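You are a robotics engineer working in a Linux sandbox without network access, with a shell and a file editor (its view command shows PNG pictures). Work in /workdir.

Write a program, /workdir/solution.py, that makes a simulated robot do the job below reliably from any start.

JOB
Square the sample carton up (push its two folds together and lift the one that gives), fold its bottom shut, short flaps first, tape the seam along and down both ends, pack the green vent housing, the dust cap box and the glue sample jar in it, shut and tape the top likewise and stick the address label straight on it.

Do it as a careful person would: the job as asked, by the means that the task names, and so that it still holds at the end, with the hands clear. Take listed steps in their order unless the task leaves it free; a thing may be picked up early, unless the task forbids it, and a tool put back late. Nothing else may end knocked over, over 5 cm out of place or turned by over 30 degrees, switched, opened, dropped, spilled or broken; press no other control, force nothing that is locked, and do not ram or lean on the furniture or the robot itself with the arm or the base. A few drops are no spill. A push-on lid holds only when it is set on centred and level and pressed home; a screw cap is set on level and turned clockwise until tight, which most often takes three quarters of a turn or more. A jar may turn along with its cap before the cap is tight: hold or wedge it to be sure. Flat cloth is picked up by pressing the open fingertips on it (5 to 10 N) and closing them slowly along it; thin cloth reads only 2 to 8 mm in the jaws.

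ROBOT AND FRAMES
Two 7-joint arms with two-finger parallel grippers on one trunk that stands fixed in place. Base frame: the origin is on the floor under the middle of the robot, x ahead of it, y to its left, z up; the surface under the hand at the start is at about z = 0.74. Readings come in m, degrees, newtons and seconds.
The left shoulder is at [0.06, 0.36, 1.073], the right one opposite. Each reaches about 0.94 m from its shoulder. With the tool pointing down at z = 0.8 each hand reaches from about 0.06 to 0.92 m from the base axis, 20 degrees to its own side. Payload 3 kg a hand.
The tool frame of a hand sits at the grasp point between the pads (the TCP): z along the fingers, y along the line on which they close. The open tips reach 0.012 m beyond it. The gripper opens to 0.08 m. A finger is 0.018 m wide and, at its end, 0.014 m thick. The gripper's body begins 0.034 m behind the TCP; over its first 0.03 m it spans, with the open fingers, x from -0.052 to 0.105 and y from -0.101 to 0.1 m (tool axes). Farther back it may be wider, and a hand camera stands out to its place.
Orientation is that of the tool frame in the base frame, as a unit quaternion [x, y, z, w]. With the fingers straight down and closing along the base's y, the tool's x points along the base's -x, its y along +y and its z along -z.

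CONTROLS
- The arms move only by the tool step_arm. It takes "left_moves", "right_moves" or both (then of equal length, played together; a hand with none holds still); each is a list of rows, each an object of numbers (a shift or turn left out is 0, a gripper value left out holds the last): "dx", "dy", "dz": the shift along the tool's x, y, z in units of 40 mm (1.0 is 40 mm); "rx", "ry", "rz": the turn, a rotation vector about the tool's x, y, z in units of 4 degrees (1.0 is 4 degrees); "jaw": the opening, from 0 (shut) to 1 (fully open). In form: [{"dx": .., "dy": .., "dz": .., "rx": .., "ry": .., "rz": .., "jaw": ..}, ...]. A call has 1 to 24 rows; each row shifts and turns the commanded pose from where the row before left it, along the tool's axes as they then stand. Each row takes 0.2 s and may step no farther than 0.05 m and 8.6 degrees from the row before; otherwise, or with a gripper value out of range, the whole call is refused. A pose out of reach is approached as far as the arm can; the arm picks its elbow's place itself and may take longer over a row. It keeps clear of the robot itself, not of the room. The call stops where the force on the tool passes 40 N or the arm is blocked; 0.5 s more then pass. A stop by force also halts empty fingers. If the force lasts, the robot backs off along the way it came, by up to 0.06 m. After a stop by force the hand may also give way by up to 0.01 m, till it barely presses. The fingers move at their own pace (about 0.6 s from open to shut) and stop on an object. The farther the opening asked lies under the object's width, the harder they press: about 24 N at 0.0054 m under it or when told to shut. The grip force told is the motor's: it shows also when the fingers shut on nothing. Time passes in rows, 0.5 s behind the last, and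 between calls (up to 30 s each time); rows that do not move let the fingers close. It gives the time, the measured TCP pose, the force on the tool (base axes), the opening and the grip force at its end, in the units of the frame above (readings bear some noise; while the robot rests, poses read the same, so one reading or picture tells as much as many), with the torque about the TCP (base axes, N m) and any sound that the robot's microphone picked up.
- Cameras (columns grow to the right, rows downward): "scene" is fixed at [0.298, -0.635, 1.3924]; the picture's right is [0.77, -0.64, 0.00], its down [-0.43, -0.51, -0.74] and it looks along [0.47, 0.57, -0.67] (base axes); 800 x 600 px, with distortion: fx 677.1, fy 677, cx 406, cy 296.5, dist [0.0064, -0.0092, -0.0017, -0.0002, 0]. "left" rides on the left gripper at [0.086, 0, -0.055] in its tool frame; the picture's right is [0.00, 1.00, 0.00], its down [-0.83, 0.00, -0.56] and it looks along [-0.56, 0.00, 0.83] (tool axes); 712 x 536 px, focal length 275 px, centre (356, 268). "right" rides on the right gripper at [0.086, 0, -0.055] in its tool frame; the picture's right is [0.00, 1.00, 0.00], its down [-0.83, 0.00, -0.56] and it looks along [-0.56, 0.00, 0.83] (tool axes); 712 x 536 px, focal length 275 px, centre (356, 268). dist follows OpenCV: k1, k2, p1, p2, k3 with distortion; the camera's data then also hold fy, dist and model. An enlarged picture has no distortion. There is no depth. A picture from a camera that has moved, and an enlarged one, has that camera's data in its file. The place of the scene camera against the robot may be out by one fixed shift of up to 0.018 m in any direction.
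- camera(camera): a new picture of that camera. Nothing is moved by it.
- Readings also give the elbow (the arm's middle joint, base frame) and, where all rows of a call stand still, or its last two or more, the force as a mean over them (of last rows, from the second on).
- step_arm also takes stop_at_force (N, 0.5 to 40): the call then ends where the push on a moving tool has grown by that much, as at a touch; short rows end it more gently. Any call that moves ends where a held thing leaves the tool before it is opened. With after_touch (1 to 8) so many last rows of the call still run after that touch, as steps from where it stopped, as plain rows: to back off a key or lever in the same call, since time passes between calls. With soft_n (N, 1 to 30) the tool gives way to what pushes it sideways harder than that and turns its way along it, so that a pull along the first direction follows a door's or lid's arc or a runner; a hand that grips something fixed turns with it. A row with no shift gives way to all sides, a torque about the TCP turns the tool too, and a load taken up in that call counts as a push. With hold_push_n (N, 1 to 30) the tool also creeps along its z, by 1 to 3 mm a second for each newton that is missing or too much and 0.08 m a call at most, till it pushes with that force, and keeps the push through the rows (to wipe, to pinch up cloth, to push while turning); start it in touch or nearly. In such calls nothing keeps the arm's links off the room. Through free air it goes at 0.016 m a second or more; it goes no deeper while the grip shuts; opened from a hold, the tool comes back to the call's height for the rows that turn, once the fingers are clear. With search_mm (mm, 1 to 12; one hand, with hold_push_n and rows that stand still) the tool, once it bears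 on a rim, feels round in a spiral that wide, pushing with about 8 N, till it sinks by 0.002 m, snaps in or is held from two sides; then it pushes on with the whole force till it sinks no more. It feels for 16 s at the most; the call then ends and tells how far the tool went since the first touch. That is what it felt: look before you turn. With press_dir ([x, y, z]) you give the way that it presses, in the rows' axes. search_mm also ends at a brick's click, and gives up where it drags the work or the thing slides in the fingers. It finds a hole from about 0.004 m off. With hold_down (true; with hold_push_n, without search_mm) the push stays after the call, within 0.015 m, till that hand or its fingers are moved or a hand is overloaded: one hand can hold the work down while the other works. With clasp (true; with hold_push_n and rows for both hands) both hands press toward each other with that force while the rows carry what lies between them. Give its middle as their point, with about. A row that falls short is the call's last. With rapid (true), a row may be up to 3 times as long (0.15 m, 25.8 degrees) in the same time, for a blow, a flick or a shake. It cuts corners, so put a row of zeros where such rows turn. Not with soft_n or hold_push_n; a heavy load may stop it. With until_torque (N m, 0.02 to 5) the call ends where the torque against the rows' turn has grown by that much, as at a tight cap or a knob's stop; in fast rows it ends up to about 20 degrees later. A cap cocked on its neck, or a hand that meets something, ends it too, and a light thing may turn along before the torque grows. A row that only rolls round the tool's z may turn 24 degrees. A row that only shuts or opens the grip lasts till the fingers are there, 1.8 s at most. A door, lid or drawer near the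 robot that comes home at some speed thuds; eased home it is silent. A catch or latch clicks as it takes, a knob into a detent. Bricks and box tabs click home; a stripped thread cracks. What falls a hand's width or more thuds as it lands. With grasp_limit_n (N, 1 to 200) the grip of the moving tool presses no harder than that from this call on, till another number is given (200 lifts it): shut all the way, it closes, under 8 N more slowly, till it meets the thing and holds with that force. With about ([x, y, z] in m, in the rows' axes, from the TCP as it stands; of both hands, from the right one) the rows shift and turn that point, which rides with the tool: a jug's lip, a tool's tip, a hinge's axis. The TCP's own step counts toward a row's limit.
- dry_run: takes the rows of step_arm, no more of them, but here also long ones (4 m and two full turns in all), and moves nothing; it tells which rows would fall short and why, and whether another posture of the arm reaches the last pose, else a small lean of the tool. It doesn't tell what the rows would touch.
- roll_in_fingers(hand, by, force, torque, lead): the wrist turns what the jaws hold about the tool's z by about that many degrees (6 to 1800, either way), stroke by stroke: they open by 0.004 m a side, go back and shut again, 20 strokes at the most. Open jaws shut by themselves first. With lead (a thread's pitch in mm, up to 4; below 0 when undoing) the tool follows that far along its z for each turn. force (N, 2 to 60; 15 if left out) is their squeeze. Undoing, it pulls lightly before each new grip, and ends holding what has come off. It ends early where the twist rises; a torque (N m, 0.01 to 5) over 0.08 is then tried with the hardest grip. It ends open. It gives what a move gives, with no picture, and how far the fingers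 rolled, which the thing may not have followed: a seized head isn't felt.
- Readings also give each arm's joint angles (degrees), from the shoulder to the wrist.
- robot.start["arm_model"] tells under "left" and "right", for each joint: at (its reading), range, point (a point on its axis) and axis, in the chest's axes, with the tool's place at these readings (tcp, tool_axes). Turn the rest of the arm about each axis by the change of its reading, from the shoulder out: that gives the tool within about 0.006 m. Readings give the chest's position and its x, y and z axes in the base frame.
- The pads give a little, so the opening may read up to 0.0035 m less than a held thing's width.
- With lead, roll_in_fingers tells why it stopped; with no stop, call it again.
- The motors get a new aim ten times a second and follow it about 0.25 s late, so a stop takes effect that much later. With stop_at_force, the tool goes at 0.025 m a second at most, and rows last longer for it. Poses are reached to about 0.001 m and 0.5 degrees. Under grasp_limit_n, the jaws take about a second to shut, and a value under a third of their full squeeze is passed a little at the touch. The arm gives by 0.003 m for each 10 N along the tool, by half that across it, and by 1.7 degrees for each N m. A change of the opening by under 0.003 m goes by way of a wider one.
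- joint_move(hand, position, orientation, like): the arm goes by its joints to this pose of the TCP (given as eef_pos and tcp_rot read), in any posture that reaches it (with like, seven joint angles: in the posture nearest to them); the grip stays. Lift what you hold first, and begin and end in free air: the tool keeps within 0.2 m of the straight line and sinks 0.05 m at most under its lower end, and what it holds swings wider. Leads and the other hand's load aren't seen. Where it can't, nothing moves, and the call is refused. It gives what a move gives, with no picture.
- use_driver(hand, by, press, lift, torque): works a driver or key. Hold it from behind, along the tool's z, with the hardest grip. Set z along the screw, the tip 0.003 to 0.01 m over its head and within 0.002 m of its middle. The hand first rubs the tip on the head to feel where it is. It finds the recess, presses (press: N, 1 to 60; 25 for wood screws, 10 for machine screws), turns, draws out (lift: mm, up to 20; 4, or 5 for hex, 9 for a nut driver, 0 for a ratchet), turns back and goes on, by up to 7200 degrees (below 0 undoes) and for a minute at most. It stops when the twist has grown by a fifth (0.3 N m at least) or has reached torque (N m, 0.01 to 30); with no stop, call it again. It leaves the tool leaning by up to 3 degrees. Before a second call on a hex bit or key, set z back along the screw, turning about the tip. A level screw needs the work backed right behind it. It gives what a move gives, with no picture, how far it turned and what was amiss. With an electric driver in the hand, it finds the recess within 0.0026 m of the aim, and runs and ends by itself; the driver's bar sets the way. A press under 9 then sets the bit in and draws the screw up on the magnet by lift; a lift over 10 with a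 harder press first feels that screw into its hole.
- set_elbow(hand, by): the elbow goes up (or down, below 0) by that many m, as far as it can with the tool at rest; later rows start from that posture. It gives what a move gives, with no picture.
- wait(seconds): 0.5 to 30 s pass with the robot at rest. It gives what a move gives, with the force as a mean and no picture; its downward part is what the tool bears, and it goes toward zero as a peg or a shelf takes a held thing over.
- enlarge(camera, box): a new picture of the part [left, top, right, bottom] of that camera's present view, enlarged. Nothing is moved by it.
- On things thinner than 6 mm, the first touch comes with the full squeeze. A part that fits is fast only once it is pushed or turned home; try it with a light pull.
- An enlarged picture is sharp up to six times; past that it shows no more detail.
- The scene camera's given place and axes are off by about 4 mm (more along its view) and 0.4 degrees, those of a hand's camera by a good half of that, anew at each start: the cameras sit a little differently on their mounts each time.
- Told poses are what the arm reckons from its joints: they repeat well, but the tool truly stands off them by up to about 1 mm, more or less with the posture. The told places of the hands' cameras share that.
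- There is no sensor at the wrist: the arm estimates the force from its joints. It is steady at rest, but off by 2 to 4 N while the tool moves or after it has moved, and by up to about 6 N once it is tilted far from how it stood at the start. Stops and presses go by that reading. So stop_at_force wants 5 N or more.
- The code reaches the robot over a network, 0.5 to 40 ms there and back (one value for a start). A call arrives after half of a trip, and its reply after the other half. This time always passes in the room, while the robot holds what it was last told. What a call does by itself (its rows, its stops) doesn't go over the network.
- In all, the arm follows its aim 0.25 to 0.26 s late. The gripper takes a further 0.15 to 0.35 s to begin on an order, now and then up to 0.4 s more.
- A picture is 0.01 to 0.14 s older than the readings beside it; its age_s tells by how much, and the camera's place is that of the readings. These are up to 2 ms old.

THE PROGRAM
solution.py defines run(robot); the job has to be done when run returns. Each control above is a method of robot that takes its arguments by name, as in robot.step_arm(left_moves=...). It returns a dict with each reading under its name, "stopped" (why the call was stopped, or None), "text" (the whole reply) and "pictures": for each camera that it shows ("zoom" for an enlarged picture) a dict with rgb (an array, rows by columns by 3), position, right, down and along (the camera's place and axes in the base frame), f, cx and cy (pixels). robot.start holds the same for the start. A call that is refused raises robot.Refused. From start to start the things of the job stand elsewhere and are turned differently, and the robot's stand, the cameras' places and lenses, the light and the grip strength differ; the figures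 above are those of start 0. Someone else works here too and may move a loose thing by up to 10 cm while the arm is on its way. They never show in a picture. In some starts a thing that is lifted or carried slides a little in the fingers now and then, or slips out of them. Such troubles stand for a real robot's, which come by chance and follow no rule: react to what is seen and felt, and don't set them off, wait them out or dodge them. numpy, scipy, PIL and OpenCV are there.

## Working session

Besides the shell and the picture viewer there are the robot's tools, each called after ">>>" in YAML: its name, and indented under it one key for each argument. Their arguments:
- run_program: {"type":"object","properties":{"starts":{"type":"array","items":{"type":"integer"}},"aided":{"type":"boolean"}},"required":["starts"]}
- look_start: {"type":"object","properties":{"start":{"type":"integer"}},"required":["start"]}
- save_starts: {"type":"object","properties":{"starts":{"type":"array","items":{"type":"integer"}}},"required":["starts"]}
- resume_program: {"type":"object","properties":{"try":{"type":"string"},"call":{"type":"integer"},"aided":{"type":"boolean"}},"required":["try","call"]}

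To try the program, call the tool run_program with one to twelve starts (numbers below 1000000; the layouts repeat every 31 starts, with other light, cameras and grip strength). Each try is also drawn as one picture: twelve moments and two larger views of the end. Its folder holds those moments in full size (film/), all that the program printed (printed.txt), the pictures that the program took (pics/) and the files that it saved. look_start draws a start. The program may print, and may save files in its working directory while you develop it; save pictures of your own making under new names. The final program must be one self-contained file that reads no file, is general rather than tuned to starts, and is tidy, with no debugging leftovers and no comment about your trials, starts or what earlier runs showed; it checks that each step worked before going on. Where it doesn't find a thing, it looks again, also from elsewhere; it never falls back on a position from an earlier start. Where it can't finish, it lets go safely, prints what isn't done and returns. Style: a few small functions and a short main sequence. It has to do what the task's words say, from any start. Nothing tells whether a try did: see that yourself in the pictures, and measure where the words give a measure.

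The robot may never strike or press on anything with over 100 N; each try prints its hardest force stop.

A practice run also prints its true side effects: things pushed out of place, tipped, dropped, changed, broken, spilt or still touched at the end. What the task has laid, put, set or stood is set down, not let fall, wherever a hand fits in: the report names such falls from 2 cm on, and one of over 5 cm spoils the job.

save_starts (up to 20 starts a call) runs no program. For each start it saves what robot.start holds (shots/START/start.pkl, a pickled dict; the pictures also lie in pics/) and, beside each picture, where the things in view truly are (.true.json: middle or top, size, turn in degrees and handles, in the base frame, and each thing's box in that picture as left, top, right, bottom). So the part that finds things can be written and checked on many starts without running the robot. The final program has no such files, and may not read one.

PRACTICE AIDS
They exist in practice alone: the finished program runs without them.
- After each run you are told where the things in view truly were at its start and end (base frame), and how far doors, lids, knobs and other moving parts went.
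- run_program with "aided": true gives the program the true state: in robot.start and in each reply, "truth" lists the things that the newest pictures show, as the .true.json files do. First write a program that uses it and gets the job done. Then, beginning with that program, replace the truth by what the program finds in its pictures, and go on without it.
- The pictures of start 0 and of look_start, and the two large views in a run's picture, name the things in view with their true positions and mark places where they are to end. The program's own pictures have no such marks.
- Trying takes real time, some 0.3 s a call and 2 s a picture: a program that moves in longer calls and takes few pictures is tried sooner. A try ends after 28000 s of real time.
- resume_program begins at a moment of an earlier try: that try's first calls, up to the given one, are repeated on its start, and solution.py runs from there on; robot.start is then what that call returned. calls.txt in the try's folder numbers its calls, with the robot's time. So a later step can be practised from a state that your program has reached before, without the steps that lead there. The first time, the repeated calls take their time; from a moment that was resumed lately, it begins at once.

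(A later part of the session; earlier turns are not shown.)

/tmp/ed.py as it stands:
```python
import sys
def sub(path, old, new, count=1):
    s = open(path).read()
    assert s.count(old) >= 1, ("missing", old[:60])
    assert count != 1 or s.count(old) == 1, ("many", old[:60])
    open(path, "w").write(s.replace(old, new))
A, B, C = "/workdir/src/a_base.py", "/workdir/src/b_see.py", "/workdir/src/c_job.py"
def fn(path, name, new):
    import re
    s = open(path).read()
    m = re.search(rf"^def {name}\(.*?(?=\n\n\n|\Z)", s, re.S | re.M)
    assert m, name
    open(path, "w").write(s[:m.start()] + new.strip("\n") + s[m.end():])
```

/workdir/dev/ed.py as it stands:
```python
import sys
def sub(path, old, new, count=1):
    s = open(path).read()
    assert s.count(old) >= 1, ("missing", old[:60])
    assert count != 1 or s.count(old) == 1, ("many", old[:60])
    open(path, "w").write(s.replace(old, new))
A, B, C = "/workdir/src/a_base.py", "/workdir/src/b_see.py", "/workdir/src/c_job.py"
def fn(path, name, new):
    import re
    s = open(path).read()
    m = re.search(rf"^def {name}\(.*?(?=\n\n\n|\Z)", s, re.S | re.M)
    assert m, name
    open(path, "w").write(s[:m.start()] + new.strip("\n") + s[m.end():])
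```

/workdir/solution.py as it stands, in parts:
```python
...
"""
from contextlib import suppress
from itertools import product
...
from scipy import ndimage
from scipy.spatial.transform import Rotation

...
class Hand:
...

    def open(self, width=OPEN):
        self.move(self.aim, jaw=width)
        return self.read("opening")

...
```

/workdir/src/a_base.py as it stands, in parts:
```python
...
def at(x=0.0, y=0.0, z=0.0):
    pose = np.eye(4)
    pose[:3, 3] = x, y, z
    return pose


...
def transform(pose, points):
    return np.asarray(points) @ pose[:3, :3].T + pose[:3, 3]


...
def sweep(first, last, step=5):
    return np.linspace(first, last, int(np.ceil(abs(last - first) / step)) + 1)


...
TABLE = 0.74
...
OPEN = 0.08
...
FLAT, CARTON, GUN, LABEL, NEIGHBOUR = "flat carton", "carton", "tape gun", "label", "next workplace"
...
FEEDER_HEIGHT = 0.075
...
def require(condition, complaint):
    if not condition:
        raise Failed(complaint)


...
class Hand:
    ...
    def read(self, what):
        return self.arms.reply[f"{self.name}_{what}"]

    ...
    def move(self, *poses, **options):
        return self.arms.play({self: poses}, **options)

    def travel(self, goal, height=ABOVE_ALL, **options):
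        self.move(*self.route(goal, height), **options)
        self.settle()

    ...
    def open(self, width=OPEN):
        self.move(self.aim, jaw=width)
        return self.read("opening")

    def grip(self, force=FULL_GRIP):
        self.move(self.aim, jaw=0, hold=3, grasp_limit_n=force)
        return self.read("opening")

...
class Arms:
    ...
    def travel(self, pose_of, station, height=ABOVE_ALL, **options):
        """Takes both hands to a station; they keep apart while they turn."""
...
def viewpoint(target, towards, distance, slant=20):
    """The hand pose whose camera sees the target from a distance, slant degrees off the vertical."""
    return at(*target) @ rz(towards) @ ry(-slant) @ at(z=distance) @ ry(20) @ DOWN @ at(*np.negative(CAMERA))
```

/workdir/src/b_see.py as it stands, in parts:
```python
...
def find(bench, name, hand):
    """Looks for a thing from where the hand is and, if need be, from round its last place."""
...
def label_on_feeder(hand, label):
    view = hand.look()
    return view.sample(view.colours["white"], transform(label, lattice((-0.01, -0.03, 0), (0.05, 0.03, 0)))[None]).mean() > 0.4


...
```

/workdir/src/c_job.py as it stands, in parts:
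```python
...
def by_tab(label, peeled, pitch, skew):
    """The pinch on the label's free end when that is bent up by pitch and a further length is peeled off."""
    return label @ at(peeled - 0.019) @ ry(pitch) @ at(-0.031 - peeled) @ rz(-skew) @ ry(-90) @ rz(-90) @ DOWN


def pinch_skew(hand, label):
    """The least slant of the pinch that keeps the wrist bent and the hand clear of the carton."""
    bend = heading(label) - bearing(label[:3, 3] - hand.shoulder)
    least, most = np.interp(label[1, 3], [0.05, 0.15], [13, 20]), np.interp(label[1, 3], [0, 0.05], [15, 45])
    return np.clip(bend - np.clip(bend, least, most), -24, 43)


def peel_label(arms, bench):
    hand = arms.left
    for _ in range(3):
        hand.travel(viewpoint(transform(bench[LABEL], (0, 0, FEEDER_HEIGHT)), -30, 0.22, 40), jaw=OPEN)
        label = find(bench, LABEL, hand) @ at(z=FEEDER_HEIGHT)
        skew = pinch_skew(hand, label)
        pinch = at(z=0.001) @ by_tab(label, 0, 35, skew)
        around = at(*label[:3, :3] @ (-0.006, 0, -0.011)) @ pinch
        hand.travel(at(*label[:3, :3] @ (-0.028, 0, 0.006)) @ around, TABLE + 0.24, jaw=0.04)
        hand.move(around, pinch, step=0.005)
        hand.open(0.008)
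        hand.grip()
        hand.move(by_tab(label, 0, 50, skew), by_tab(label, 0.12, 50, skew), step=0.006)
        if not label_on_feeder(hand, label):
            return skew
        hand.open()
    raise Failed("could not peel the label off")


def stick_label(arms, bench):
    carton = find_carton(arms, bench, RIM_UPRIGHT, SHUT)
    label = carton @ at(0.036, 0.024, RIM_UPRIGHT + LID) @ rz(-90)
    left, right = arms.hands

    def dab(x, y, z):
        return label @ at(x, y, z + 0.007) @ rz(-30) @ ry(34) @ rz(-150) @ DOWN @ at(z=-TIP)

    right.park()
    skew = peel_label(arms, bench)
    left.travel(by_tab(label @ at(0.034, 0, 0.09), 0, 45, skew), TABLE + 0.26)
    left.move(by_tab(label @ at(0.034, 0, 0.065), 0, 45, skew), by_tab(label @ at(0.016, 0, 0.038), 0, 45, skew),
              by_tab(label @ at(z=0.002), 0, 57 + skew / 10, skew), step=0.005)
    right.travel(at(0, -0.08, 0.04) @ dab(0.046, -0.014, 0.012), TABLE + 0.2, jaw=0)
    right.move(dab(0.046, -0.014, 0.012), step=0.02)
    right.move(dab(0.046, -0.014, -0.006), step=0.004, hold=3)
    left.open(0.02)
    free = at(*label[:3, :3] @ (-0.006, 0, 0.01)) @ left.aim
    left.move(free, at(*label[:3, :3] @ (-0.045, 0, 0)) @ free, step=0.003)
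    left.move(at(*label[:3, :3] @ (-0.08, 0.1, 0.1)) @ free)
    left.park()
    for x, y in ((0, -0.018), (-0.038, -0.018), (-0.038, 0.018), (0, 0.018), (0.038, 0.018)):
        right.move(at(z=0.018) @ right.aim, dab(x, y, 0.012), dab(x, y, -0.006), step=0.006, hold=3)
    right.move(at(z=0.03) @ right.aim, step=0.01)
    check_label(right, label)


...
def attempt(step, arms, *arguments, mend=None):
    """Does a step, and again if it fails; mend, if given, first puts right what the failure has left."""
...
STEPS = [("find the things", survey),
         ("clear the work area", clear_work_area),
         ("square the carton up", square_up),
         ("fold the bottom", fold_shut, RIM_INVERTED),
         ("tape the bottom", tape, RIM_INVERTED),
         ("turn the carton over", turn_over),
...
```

>>> resume_program:
  try: "runs/092_start227"
  call: 369
  aided: true

```text
start 227: the program ran to its end; ended at 817 s after 15 calls; force stops 0; side effects: none; picture: runs/093_start227/film.png
truly, at the start (base frame, m): sample carton middle [0.73, -0.14, 0.742], turned -90.0 degrees; green vent housing middle [0.597, 0.074, 0.755], turned 50.0 degrees; sample carton inside top [0.685, -0.14, 0.823], turned -90.0 degrees; dust cap box middle [0.662, 0.222, 0.758], turned -145.0 degrees; glue sample jar middle [0.755, 0.127, 0.762], turned 84.0 degrees; address label middle [0.86, 0.11, 0.815], turned -90.0 degrees; sample carton back bottom flap middle [0.639, -0.3, 0.751], turned to 0.0 degrees (shut 90.0, open 0.0); sample carton right bottom flap middle [0.643, -0.34, 0.745], turned to -0.0 degrees (shut 90.0, open 0.0); sample carton front bottom flap middle [0.639, -0.14, 0.742], turned to 0.0 degrees (shut 90.0, open 0.0); sample carton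 back wall middle [0.73, -0.3, 0.751], turned to 178.0 degrees (shut 90.0, open 0.0); sample carton right wall middle [0.73, -0.34, 0.745], turned to 2.0 degrees (shut 90.0, open 0.0); sample carton left bottom flap middle [0.643, -0.1, 0.748], turned to 0.0 degrees (shut 90.0, open 0.0); sample carton left wall middle [0.73, -0.1, 0.748], turned to 2.0 degrees (shut 90.0, open 0.0); sample carton back top flap middle [0.821, -0.3, 0.751], turned to 0.0 degrees (shut 90.0, open 0.0); sample carton right top flap middle [0.817, -0.34, 0.745], turned to -0.0 degrees (shut 90.0, open 0.0); sample carton front top flap middle [0.821, -0.14, 0.742], turned to 0.0 degrees (shut 90.0, open 0.0)
truly, at the end (base frame, m): sample carton middle [0.614, -0.24, 0.792], turned 158.0 degrees; address label middle [0.862, 0.11, 0.815], turned -90.0 degrees; red tape gun middle [0.763, -0.559, 0.769], turned 12.0 degrees; sample carton front top flap middle [0.629, -0.202, 0.843], turned to 90.2 degrees (shut 90.0, open 0.0)
truly, parts that move: sample carton back bottom flap turns from 90 (shut) to 0 (open) degrees: 0 at the start, 0 to 90.3 on the way, 90.1 at the end; sample carton right bottom flap turns from 90 (shut) to 0 (open) degrees: -0 at the start, -8 to 148.7 on the way, 89.8 at the end; sample carton front bottom flap turns from 90 (shut) to 0 (open) degrees: 0 at the start, 0 to 90.3 on the way, 90 at the end; sample carton back wall turns from 90 (shut) to 0 (open) degrees: 178 at the start, 49.4 to 178 on the way, 90.7 at the end; sample carton right wall turns from 90 (shut) to 0 (open) degrees: 2 at the start, 2 to 130.6 on the way, 89.3 at the end; sample carton left bottom flap turns from 90 (shut) to 0 (open) degrees: 0 at the start, -7.8 to 146.2 on the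 way, 89.8 at the end; sample carton left wall turns from 90 (shut) to 0 (open) degrees: 2 at the start, 2 to 130.6 on the way, 89.3 at the end; sample carton back top flap turns from 90 (shut) to 0 (open) degrees: 0 at the start, -86.4 to 90.3 on the way, 90.3 at the end
```

```bash
cd /workdir; Q='s/zzz//' W=420 ./lg | sed 's/| c.*//' | head -30; ls runs/093*/pics | tail -8
```

```text
== stick the label on (call 369)
label [[1.0, 0.0037, -0.0, 0.8616], [-0.0037, 1.0, -0.0004, 0.1094], [0.0, 0.0004, 1.0, 0.815], [0.0, 0.0, 0.0, 1.0]] 0.0
#370 800s probe L[816,110,834] e-1,0,1 F-4,0,-3 o0.4 q(52,69,-51,89,-30,-17,-9) 
#371 801s probe L[818,110,834] e0,1,0 F-3,0,-2 o0.4 q(48,65,-44,88,-35,-13,-11) 
#372 802s probe L[819,110,836] e0,1,0 F-4,-1,-1 o0.4 q(42,61,-37,87,-39,-9,-14) 
#373 804s probe L[819,109,837] e-1,0,1 F-6,-1,0 o0.4 q(37,57,-28,87,-41,-4,-19) 
#374 806s probe L[821,109,839] e-1,-1,1 F-1,1,0 o0.4 q(30,55,-19,86,-41,1,-25) 
#375 808s probe L[823,110,839] e0,0,0 F-1,2,-1 o0.4 q(26,54,-13,85,-40,6,-30) 
clock: 808.0
left_eef_pos: [0.8226, 0.1098, 0.8392]
left_tcp_rot: [0.666, 0.663, 0.243, 0.242]
left_force: [-0.8, 1.9, -1.2]
left_mean force: [-0.94, 1.32, -1.27]
left_moment: [-0.08, -0.08, 0.11]
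left_opening: 0.0004
left_gripper_force: 33.0
left_joint angles: [25.5, 53.6, -12.6, 85.0, -40.0, 5.5, -30.1]
left_elbow: [0.3397, 0.246, 1.1961]
right_eef_pos: [0.5196, -0.5603, 1.0598]
right_tcp_rot: [-0.383, 0.924, 0.0, -0.004]
right_force: [0.0, 1.9, -0.4]
right_mean force: [0.07, 2.03, -1.03]
right_moment: [-0.02, 0.15, 0.06]
right_opening: 0.08
right_gripper_force: 0.1
right_joint angles: [-17.1, -7.1, -6.1, 128.4, -1.3, 58.8, -67.7]
right_elbow: [0.0978, -0.3811, 1.3971]
left joints allow a turn about the tool's z of: [190.0, -220.0]
chest position: [-0.0002, 0.0001, 1.0731]
chest axes: [[1.0, 0.0, 0.0], [0.0, 1.0, 0.0], [0.0, 0.0, 1.0]]
428_left.json
428_left.png
429_scene.json
429_scene.png
430_zoom.json
430_zoom.png
```

```bash
cd /workdir && python3 - <<'E'
exec(open('/workdir/dev/ed.py').read())
fn(C,'peel_label','''def peel_label(arms, bench):
    hand = arms.left
    hand.travel(viewpoint(transform(bench[LABEL], (0, 0, FEEDER_HEIGHT)), -30, 0.22, 40), jaw=OPEN)
    label = find(bench, LABEL, hand) @ at(z=FEEDER_HEIGHT)
    skew = pinch_skew(hand, label)
    pinch = at(z=0.001) @ by_tab(label, 0, 35, skew)
    around = at(*label[:3, :3] @ (-0.006, 0, -0.011)) @ pinch
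    hand.travel(at(*label[:3, :3] @ (-0.028, 0, 0.006)) @ around, TABLE + 0.24, jaw=0.04)
    hand.move(around, pinch, step=0.005)
    hand.open(0.008)
    hand.grip()
    hand.move(*(by_tab(label, 0, pitch, skew) for pitch in sweep(36, 50, 1.5)), by_tab(label, 0.12, 50, skew), step=0.006)
    require(not label_on_feeder(hand, label), "the label is still on the feeder")
    return skew
''')
sub(C,"skew = peel_label(arms, bench)","skew = attempt(peel_label, arms, bench)")
E
cat > dev/x_peel.py <<'E'
def again(arms, bench):
    _lg0(arms); stick_label(arms, bench)
STEPS[9] = ("stick the label on", again)
E
./rs 092_start227 @369 9 see dev/x_peel.py; sed -n 272,388p src/c_job.py; sed -n 422,451p src/c_job.py
```

```text
runs/092_start227 call 369


def squaring_place(bench):
    """Where the flat carton and the hands at its folds keep clear of the feeder and the gun."""
    area = np.vstack([lattice((-0.13, -0.28, 0), (0.13, 0.12, 0), 0.02), lattice((-0.103, -0.32, 0), (0.103, 0.17, 0), 0.02),
                      lattice((-0.017, -0.42, 0.03), (0.017, -0.34, 0.03), 0.02), lattice((-0.13, 0.12, 0.07), (0.13, 0.19, 0.07), 0.02)])
    boxes = obstacles(bench, GOODS)
    places = [at(x, y, TABLE) for x, y in product((0.645, 0.635, 0.625, 0.615), sweep(-0.25, -0.09, 0.005))]
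    return max(places, key=lambda place: min(clearance(transform(place, area), boxes), 0.02)
               - np.linalg.norm(place[:2, 3] - (0.66, -0.22)) / 20)


def drag_into_place(arms, bench):
    hand, place = arms.right, squaring_place(bench)

    def over(flat, z):
        return flat @ at(0, -0.11, z + TIP) @ DOWN

    for _ in range(7):
        hand.travel(viewpoint(transform(bench[FLAT], (0, -0.08, 0)), 0, 0.33), jaw=OPEN)
        flat = find(bench, FLAT, hand)
        if near(flat, place, 0.01, 2.5):
            return
        hand.travel(over(flat, 0.022), TABLE + 0.15)
        hand.move(over(flat, 0.007), step=0.004, hold=1)
        hand.move(*(over(blend(flat, place, part), 0.007) for part in sweep(0, 1, 0.06)), step=0.01, hold=1)
        bench[FLAT] = place
    raise Failed("the flat carton does not slide into place")


def at_fold(side, flat, angle, push, lift=0.0):
    """The fingertips' edges on the folds' creases when the end walls stand at an angle.

    The left hand is the stop; push is how far the right hand aims into its fold.
    """
    if side > 0:
        tilt = np.interp(angle, [20, 65], [10, 34])
        z = 0.018 * sin(tilt) + np.interp(angle, [4, 10, 30], [-0.0005, 0.0012, 0.003])
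        return flat @ at(0, HALF_LENGTH + 0.003 * sin(angle), z + lift) @ abreast(1, tilt)
    y, z = push - HALF_LENGTH - 2 * HALF_WIDTH * cos(angle), 0.003 + 2 * HALF_WIDTH * sin(angle)
    return flat @ at(0, y, z + lift) @ abreast(-1, np.interp(angle, [10, 60], [20, 0]))


def break_open(arms, flat):
    """Pushes the two folds together and lifts the one that gives."""
    def arc(first, last, push=0.018):
        return [(flat, a, np.interp(a, [8, 25, 50, 90], [push, 0.011, 0.007, 0.005]))
                for a in sweep(first, last, 2 if last < 30 else 4)]

    arms.travel(at_fold, (flat, 2, -0.022, 0.02), TABLE + 0.15, jaw=0.05)
    arms.both(at_fold, *((flat, 2, -0.022, lift) for lift in (0.004, 0.003, 0.002, 0.001, 0)), step=0.004)
    for push in (0.018, 0.022, 0.026):
        arms.both(at_fold, (flat, 2, -0.022), (flat, 2, 0.008), (flat, 4, push), step=0.004, hold=2)
        arms.both(at_fold, *arc(6, 28, push), hold=1)
        if arms.left.lag()[1] - arms.right.lag()[1] < 0.015:
            arms.both(at_fold, *arc(32, 84), hold=10)
            arms.both(at_fold, *arc(80, 32))
            arms.right.move(at_fold(-1, flat, 24, -0.02), at_fold(-1, flat, 24, -0.02, 0.1), step=0.015)
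            return
        arms.both(at_fold, *arc(28, 2, 0.004))
    raise Failed("the folds do not give")


def overbend(arms, flat):
    """Takes the end walls well past upright, so that they spring back to about square."""
    def corner(angle, inset, rise):
        return flat @ at(0, inset - HALF_LENGTH - 2 * HALF_WIDTH * cos(angle), rise + 2 * HALF_WIDTH * sin(angle))

    def hook(side, angle, push):
        if side > 0:
            return at_fold(side, flat, angle, push)
        tilt = np.interp(angle, [60, 86], [14, 8])
        return corner(angle, push + 0.001 - 0.003 * sin(angle), -0.004) @ rx(tilt) @ DOWN @ at(0, OPEN / 2, -TIP)

    def on_top(angle, rise):
        return corner(angle, 0.078, rise) @ rx(4) @ DOWN @ at(0, -OPEN / 2, -TIP)

    arms.right.travel(hook(-1, 18, -0.014), TABLE + 0.17, jaw=OPEN)
    arms.both(hook, *((a, np.interp(a, [18, 30, 90], [0, 0.006, 0.004])) for a in sweep(18, 86, 4)))
    arms.right.move(on_top(86, 0.001), step=0.003, hold=2)
    require(arms.right.lag()[2] > 0.002, "the walls have not come up")
    arms.left.move(at(0, 0.02, 0.04) @ arms.left.aim, flat @ at(0, 0.16, 0.15) @ abreast(1, 20), flat @ at(0, 0.32, 0.2) @ abreast(1, 20))
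    arms.right.move(*(on_top(a, 0.001) for a in sweep(88, 128, 3)))
    arms.wait(8)
    arms.right.move(*(on_top(a, np.interp(a, [68, 100], [0.014, 0.004])) for a in sweep(124, 68, 4)))


def upend(arms, flat):
    """Clasps the lying tube by its end walls, which squares it, and stands it up with its bottom flaps on top."""
    tube = flat @ at(0, -0.019)

    def clasp(side, z, half, roll=0):
        return tube @ at(z=z) @ ry(roll - 33) @ at(0, side * half) @ abreast(side, 46)

    arms.travel(clasp, (0.17, 0.19), TABLE + 0.22, jaw=0.04)
    arms.both(clasp, (0.081, 0.155), step=0.02)
    arms.both(clasp, (0.081, 0.118), step=0.005, hold=1)
    require(arms.left.lag()[1] - arms.right.lag()[1] > 0.005, "the carton is not between the hands")
    arms.both(clasp, *((0.166, 0.118, roll) for roll in sweep(0, 90)), step=0.02)
    arms.both(clasp, (0.132, 0.118, 90), (0.132, 0.15, 90), step=0.008)
    arms.both(clasp, (0.22, 0.18, 65))
    return tube


def open_up(arms, bench):
    arms.left.park()
    drag_into_place(arms, bench)
    break_open(arms, bench[FLAT] @ AGAINST_STOP)
    overbend(arms, bench[FLAT] @ AGAINST_STOP)


def square_up(arms, bench):
    attempt(open_up, arms, bench)
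    bench[CARTON] = upend(arms, bench[FLAT] @ AGAINST_STOP)
    attempt(bring_to_work, arms, bench, RIM_INVERTED)


def fold_short_flaps(arms, carton, rim):
    """Bends them far into the carton and holds them there, so that they spring back to level."""
    def outside(side, y, z):
        return carton @ at(0, side * y, rim + z) @ DOWN @ rz(90 + 90 * side)

    def push(side, angle):
        radius, tilt = np.interp(angle, [0, 70, 100], [0.045, 0.038, 0.028]), np.interp(angle, [10, 80, 120], [0, 10, 5])
        return on_flap(side, carton @ at(z=rim), HALF_LENGTH, angle, radius, tilt) @ rz(90 + 90 * side)

    arms.travel(outside, (0.148, 0.112), TABLE + rim + 0.112, jaw=0, hold=2)
    arms.both(outside, (0.148, 0.072), (0.178, 0.057))
    arms.both(outside, (0.178, 0.057), jaw=OPEN)
    arms.both(push, *zip(sweep(0, 158, 6)))
    arms.wait(9)
    arms.both(push, *zip(sweep(150, 60, 10)))
    arms.both(outside, (0.148, 0.112))
    require(all(short_flap_angle(hand, carton @ at(z=rim)) > 77 for hand in arms.hands), "the short flaps do not stay down")


def fold_long_flaps(arms, carton, rim):
    def push(side, angle, rise=0.0):
        radius, tilt = np.interp(angle, [-72, -50, 0, 90], [0.08, 0.066, 0.05, 0.038]), np.interp(angle, [-48, 0, 60], [33, 10, 22])
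        return on_flap(side, carton @ at(z=rim + LONG_CREASE + rise) @ rz(-90), HALF_WIDTH, angle, radius, tilt)

    first = -72 if rim == RIM_UPRIGHT else -24
    arms.travel(push, (first, 0.07), TABLE + rim + 0.12, jaw=OPEN)
    arms.both(push, *zip(sweep(first, 88, 6)), step=0.025)
    arms.wait(5)
    arms.both(push, *zip(sweep(80, 20, 10)), (20, 0.06))
```

>>> resume_program:
  try: "runs/092_start227"
  call: 369
  aided: true

```text
start 227: the program ran to its end; ended at 894 s after 44 calls; force stops 0; side effects: none; picture: runs/094_start227/film.png
truly, at the start (base frame, m): sample carton middle [0.73, -0.14, 0.742], turned -90.0 degrees; green vent housing middle [0.597, 0.074, 0.755], turned 50.0 degrees; sample carton inside top [0.685, -0.14, 0.823], turned -90.0 degrees; dust cap box middle [0.662, 0.222, 0.758], turned -145.0 degrees; glue sample jar middle [0.755, 0.127, 0.762], turned 84.0 degrees; address label middle [0.86, 0.11, 0.815], turned -90.0 degrees; sample carton back bottom flap middle [0.639, -0.3, 0.751], turned to 0.0 degrees (shut 90.0, open 0.0); sample carton right bottom flap middle [0.643, -0.34, 0.745], turned to -0.0 degrees (shut 90.0, open 0.0); sample carton front bottom flap middle [0.639, -0.14, 0.742], turned to 0.0 degrees (shut 90.0, open 0.0); sample carton back wall middle [0.73, -0.3, 0.751], turned to 178.0 degrees (shut 90.0, open 0.0); sample carton right wall middle [0.73, -0.34, 0.745], turned to 2.0 degrees (shut 90.0, open 0.0); sample carton left bottom flap middle [0.643, -0.1, 0.748], turned to 0.0 degrees (shut 90.0, open 0.0); sample carton left wall middle [0.73, -0.1, 0.748], turned to 2.0 degrees (shut 90.0, open 0.0); sample carton back top flap middle [0.821, -0.3, 0.751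], turned to 0.0 degrees (shut 90.0, open 0.0); sample carton right top flap middle [0.817, -0.34, 0.745], turned to -0.0 degrees (shut 90.0, open 0.0); sample carton front top flap middle [0.821, -0.14, 0.742], turned to 0.0 degrees (shut 90.0, open 0.0)
truly, at the end (base frame, m): sample carton middle [0.612, -0.24, 0.792], turned 158.0 degrees; address label middle [0.633, -0.121, 0.845], turned -112.0 degrees; red tape gun middle [0.763, -0.559, 0.769], turned 12.0 degrees; sample carton front top flap middle [0.627, -0.202, 0.843], turned to 90.2 degrees (shut 90.0, open 0.0)
truly, parts that move: sample carton back bottom flap turns from 90 (shut) to 0 (open) degrees: 0 at the start, 0 to 90.1 on the way, 90 at the end; sample carton right bottom flap turns from 90 (shut) to 0 (open) degrees: -0 at the start, -0 to -0 on the way, -0 at the end; sample carton front bottom flap turns from 90 (shut) to 0 (open) degrees: 0 at the start, 0 to 90 on the way, 90 at the end; sample carton back wall turns from 90 (shut) to 0 (open) degrees: 178 at the start, 90.7 to 178 on the way, 90.7 at the end; sample carton right wall turns from 90 (shut) to 0 (open) degrees: 2 at the start, 2 to 89.3 on the way, 89.3 at the end; sample carton left bottom flap turns from 90 (shut) to 0 (open) degrees: 0 at the start, 0 to 0 on the way, 0 at the end; sample carton left wall turns from 90 (shut) to 0 (open) degrees: 2 at the start, 2 to 89.3 on the way, 89.3 at the end; sample carton back top flap turns from 90 (shut) to 0 (open) degrees: 0 at the start, 0 to 90.3 on the way, 90.3 at the end
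```

```bash
cd /workdir; Q='s/zzz//' W=420 ./lg | sed 's/| c.*//' | grep -A3 -B3 peel | head -30
```

```text
#381 820s travel L[823,132,962] e-1,2,1 F-1,1,-2 q(10,42,8,79,-2,40,-14) 
   see label 0.92 at 862,109,0 err 2,-1,0
#383 823s travel L[783,108,829] e-1,-1,1 F-3,-1,-1 o39.4 q(63,78,-67,92,-47,-25,22) 
#384 826s peel_label L[817,110,833] e-1,0,-1 F-3,1,-2 o39.4 q(54,73,-58,83,-53,-18,20) 
#385 827s open L[817,110,833] e0,0,-1 F-3,2,-3 o7.0 q(54,73,-58,83,-53,-18,20) 
#386 828s grip L[817,110,833] e0,1,-1 F-3,0,-3 o0.4 q(54,73,-58,83,-53,-18,20) 
#388 835s peel_label L[865,110,930] e0,1,0 F-2,1,-4 o0.4 q(12,51,6,75,-44,20,-38) 
#390 838s travel L[629,-120,956] e1,-1,-1 F-2,1,-1 o0.4 q(36,32,0,101,-76,12,-4) 
#391 842s stick_label L[601,-109,874] e0,0,1 F-1,-2,-2 o0.4 q(30,37,9,104,-63,14,-18) 
#392 847s travel R[676,-237,915] e-1,-1,1 F0,2,0 o0.0 q(-5,36,10,92,23,74,-164) 
```

```bash
cd /workdir && ./fin; cat fin; python3 - <<'E'
import ast,re,collections
s=open('/workdir/solution.py').read(); t=ast.parse(s)
loads=collections.Counter([n.id for n in ast.walk(t) if isinstance(n,ast.Name) and isinstance(n.ctx,ast.Load)]+[n.attr for n in ast.walk(t) if isinstance(n,ast.Attribute) and isinstance(n.ctx,ast.Load)])
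defs=[n.name for n in ast.walk(t) if isinstance(n,(ast.FunctionDef,ast.ClassDef))]+[n.id for n in ast.walk(t) if isinstance(n,ast.Name) and isinstance(n.ctx,ast.Store)]
print('unused',{d for d in defs if not loads[d]})
for f in ast.walk(t):
    if isinstance(f,ast.FunctionDef):
        l={n.id for n in ast.walk(f) if isinstance(n,ast.Name) and isinstance(n.ctx,ast.Load)}
        u={n.id for n in ast.walk(f) if isinstance(n,ast.Name) and isinstance(n.ctx,ast.Store)}|{a.arg for a in f.args.args}
        if u-l-{'_'}: print(f.name,u-l-{'_'})
import builtins
names={n.id for n in ast.walk(t) if isinstance(n,ast.Name) and isinstance(n.ctx,ast.Load)}
args={a.arg for a in ast.walk(t) if isinstance(a,ast.arg)}
print('undefined',names-set(defs)-args-set(dir(builtins))-{'np','cv2','ndimage','Rotation','suppress','product','trouble'})
print(len(s.split('\n')),'lines; longest',max(map(len,s.split('\n'))), 'open(' in s.replace('.open(','').replace('def open(','').replace('_open(',''), 'truth' in s)
print(sorted(((f.end_lineno-f.lineno+1,f.name) for f in ast.walk(t) if isinstance(f,ast.FunctionDef)),reverse=True)[:6])
E
mkdir -p bak/095 && cp -r src solution.py bak/095/
```

```text
 1583  9132 72383 solution.py
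#!/bin/bash
cd /workdir; cat src/a_base.py src/b_see.py src/c_job.py > solution.py; python3 -m py_compile solution.py; wc solution.py
unused {'_', 'run', '__init__'}
undefined set()
1584 lines; longest 139 False False
[(25, 'stick_label'), (25, 'lay_gun_ready'), (24, 'locate'), (22, 'play'), (22, 'overbend'), (21, 'turn_gun')]
```

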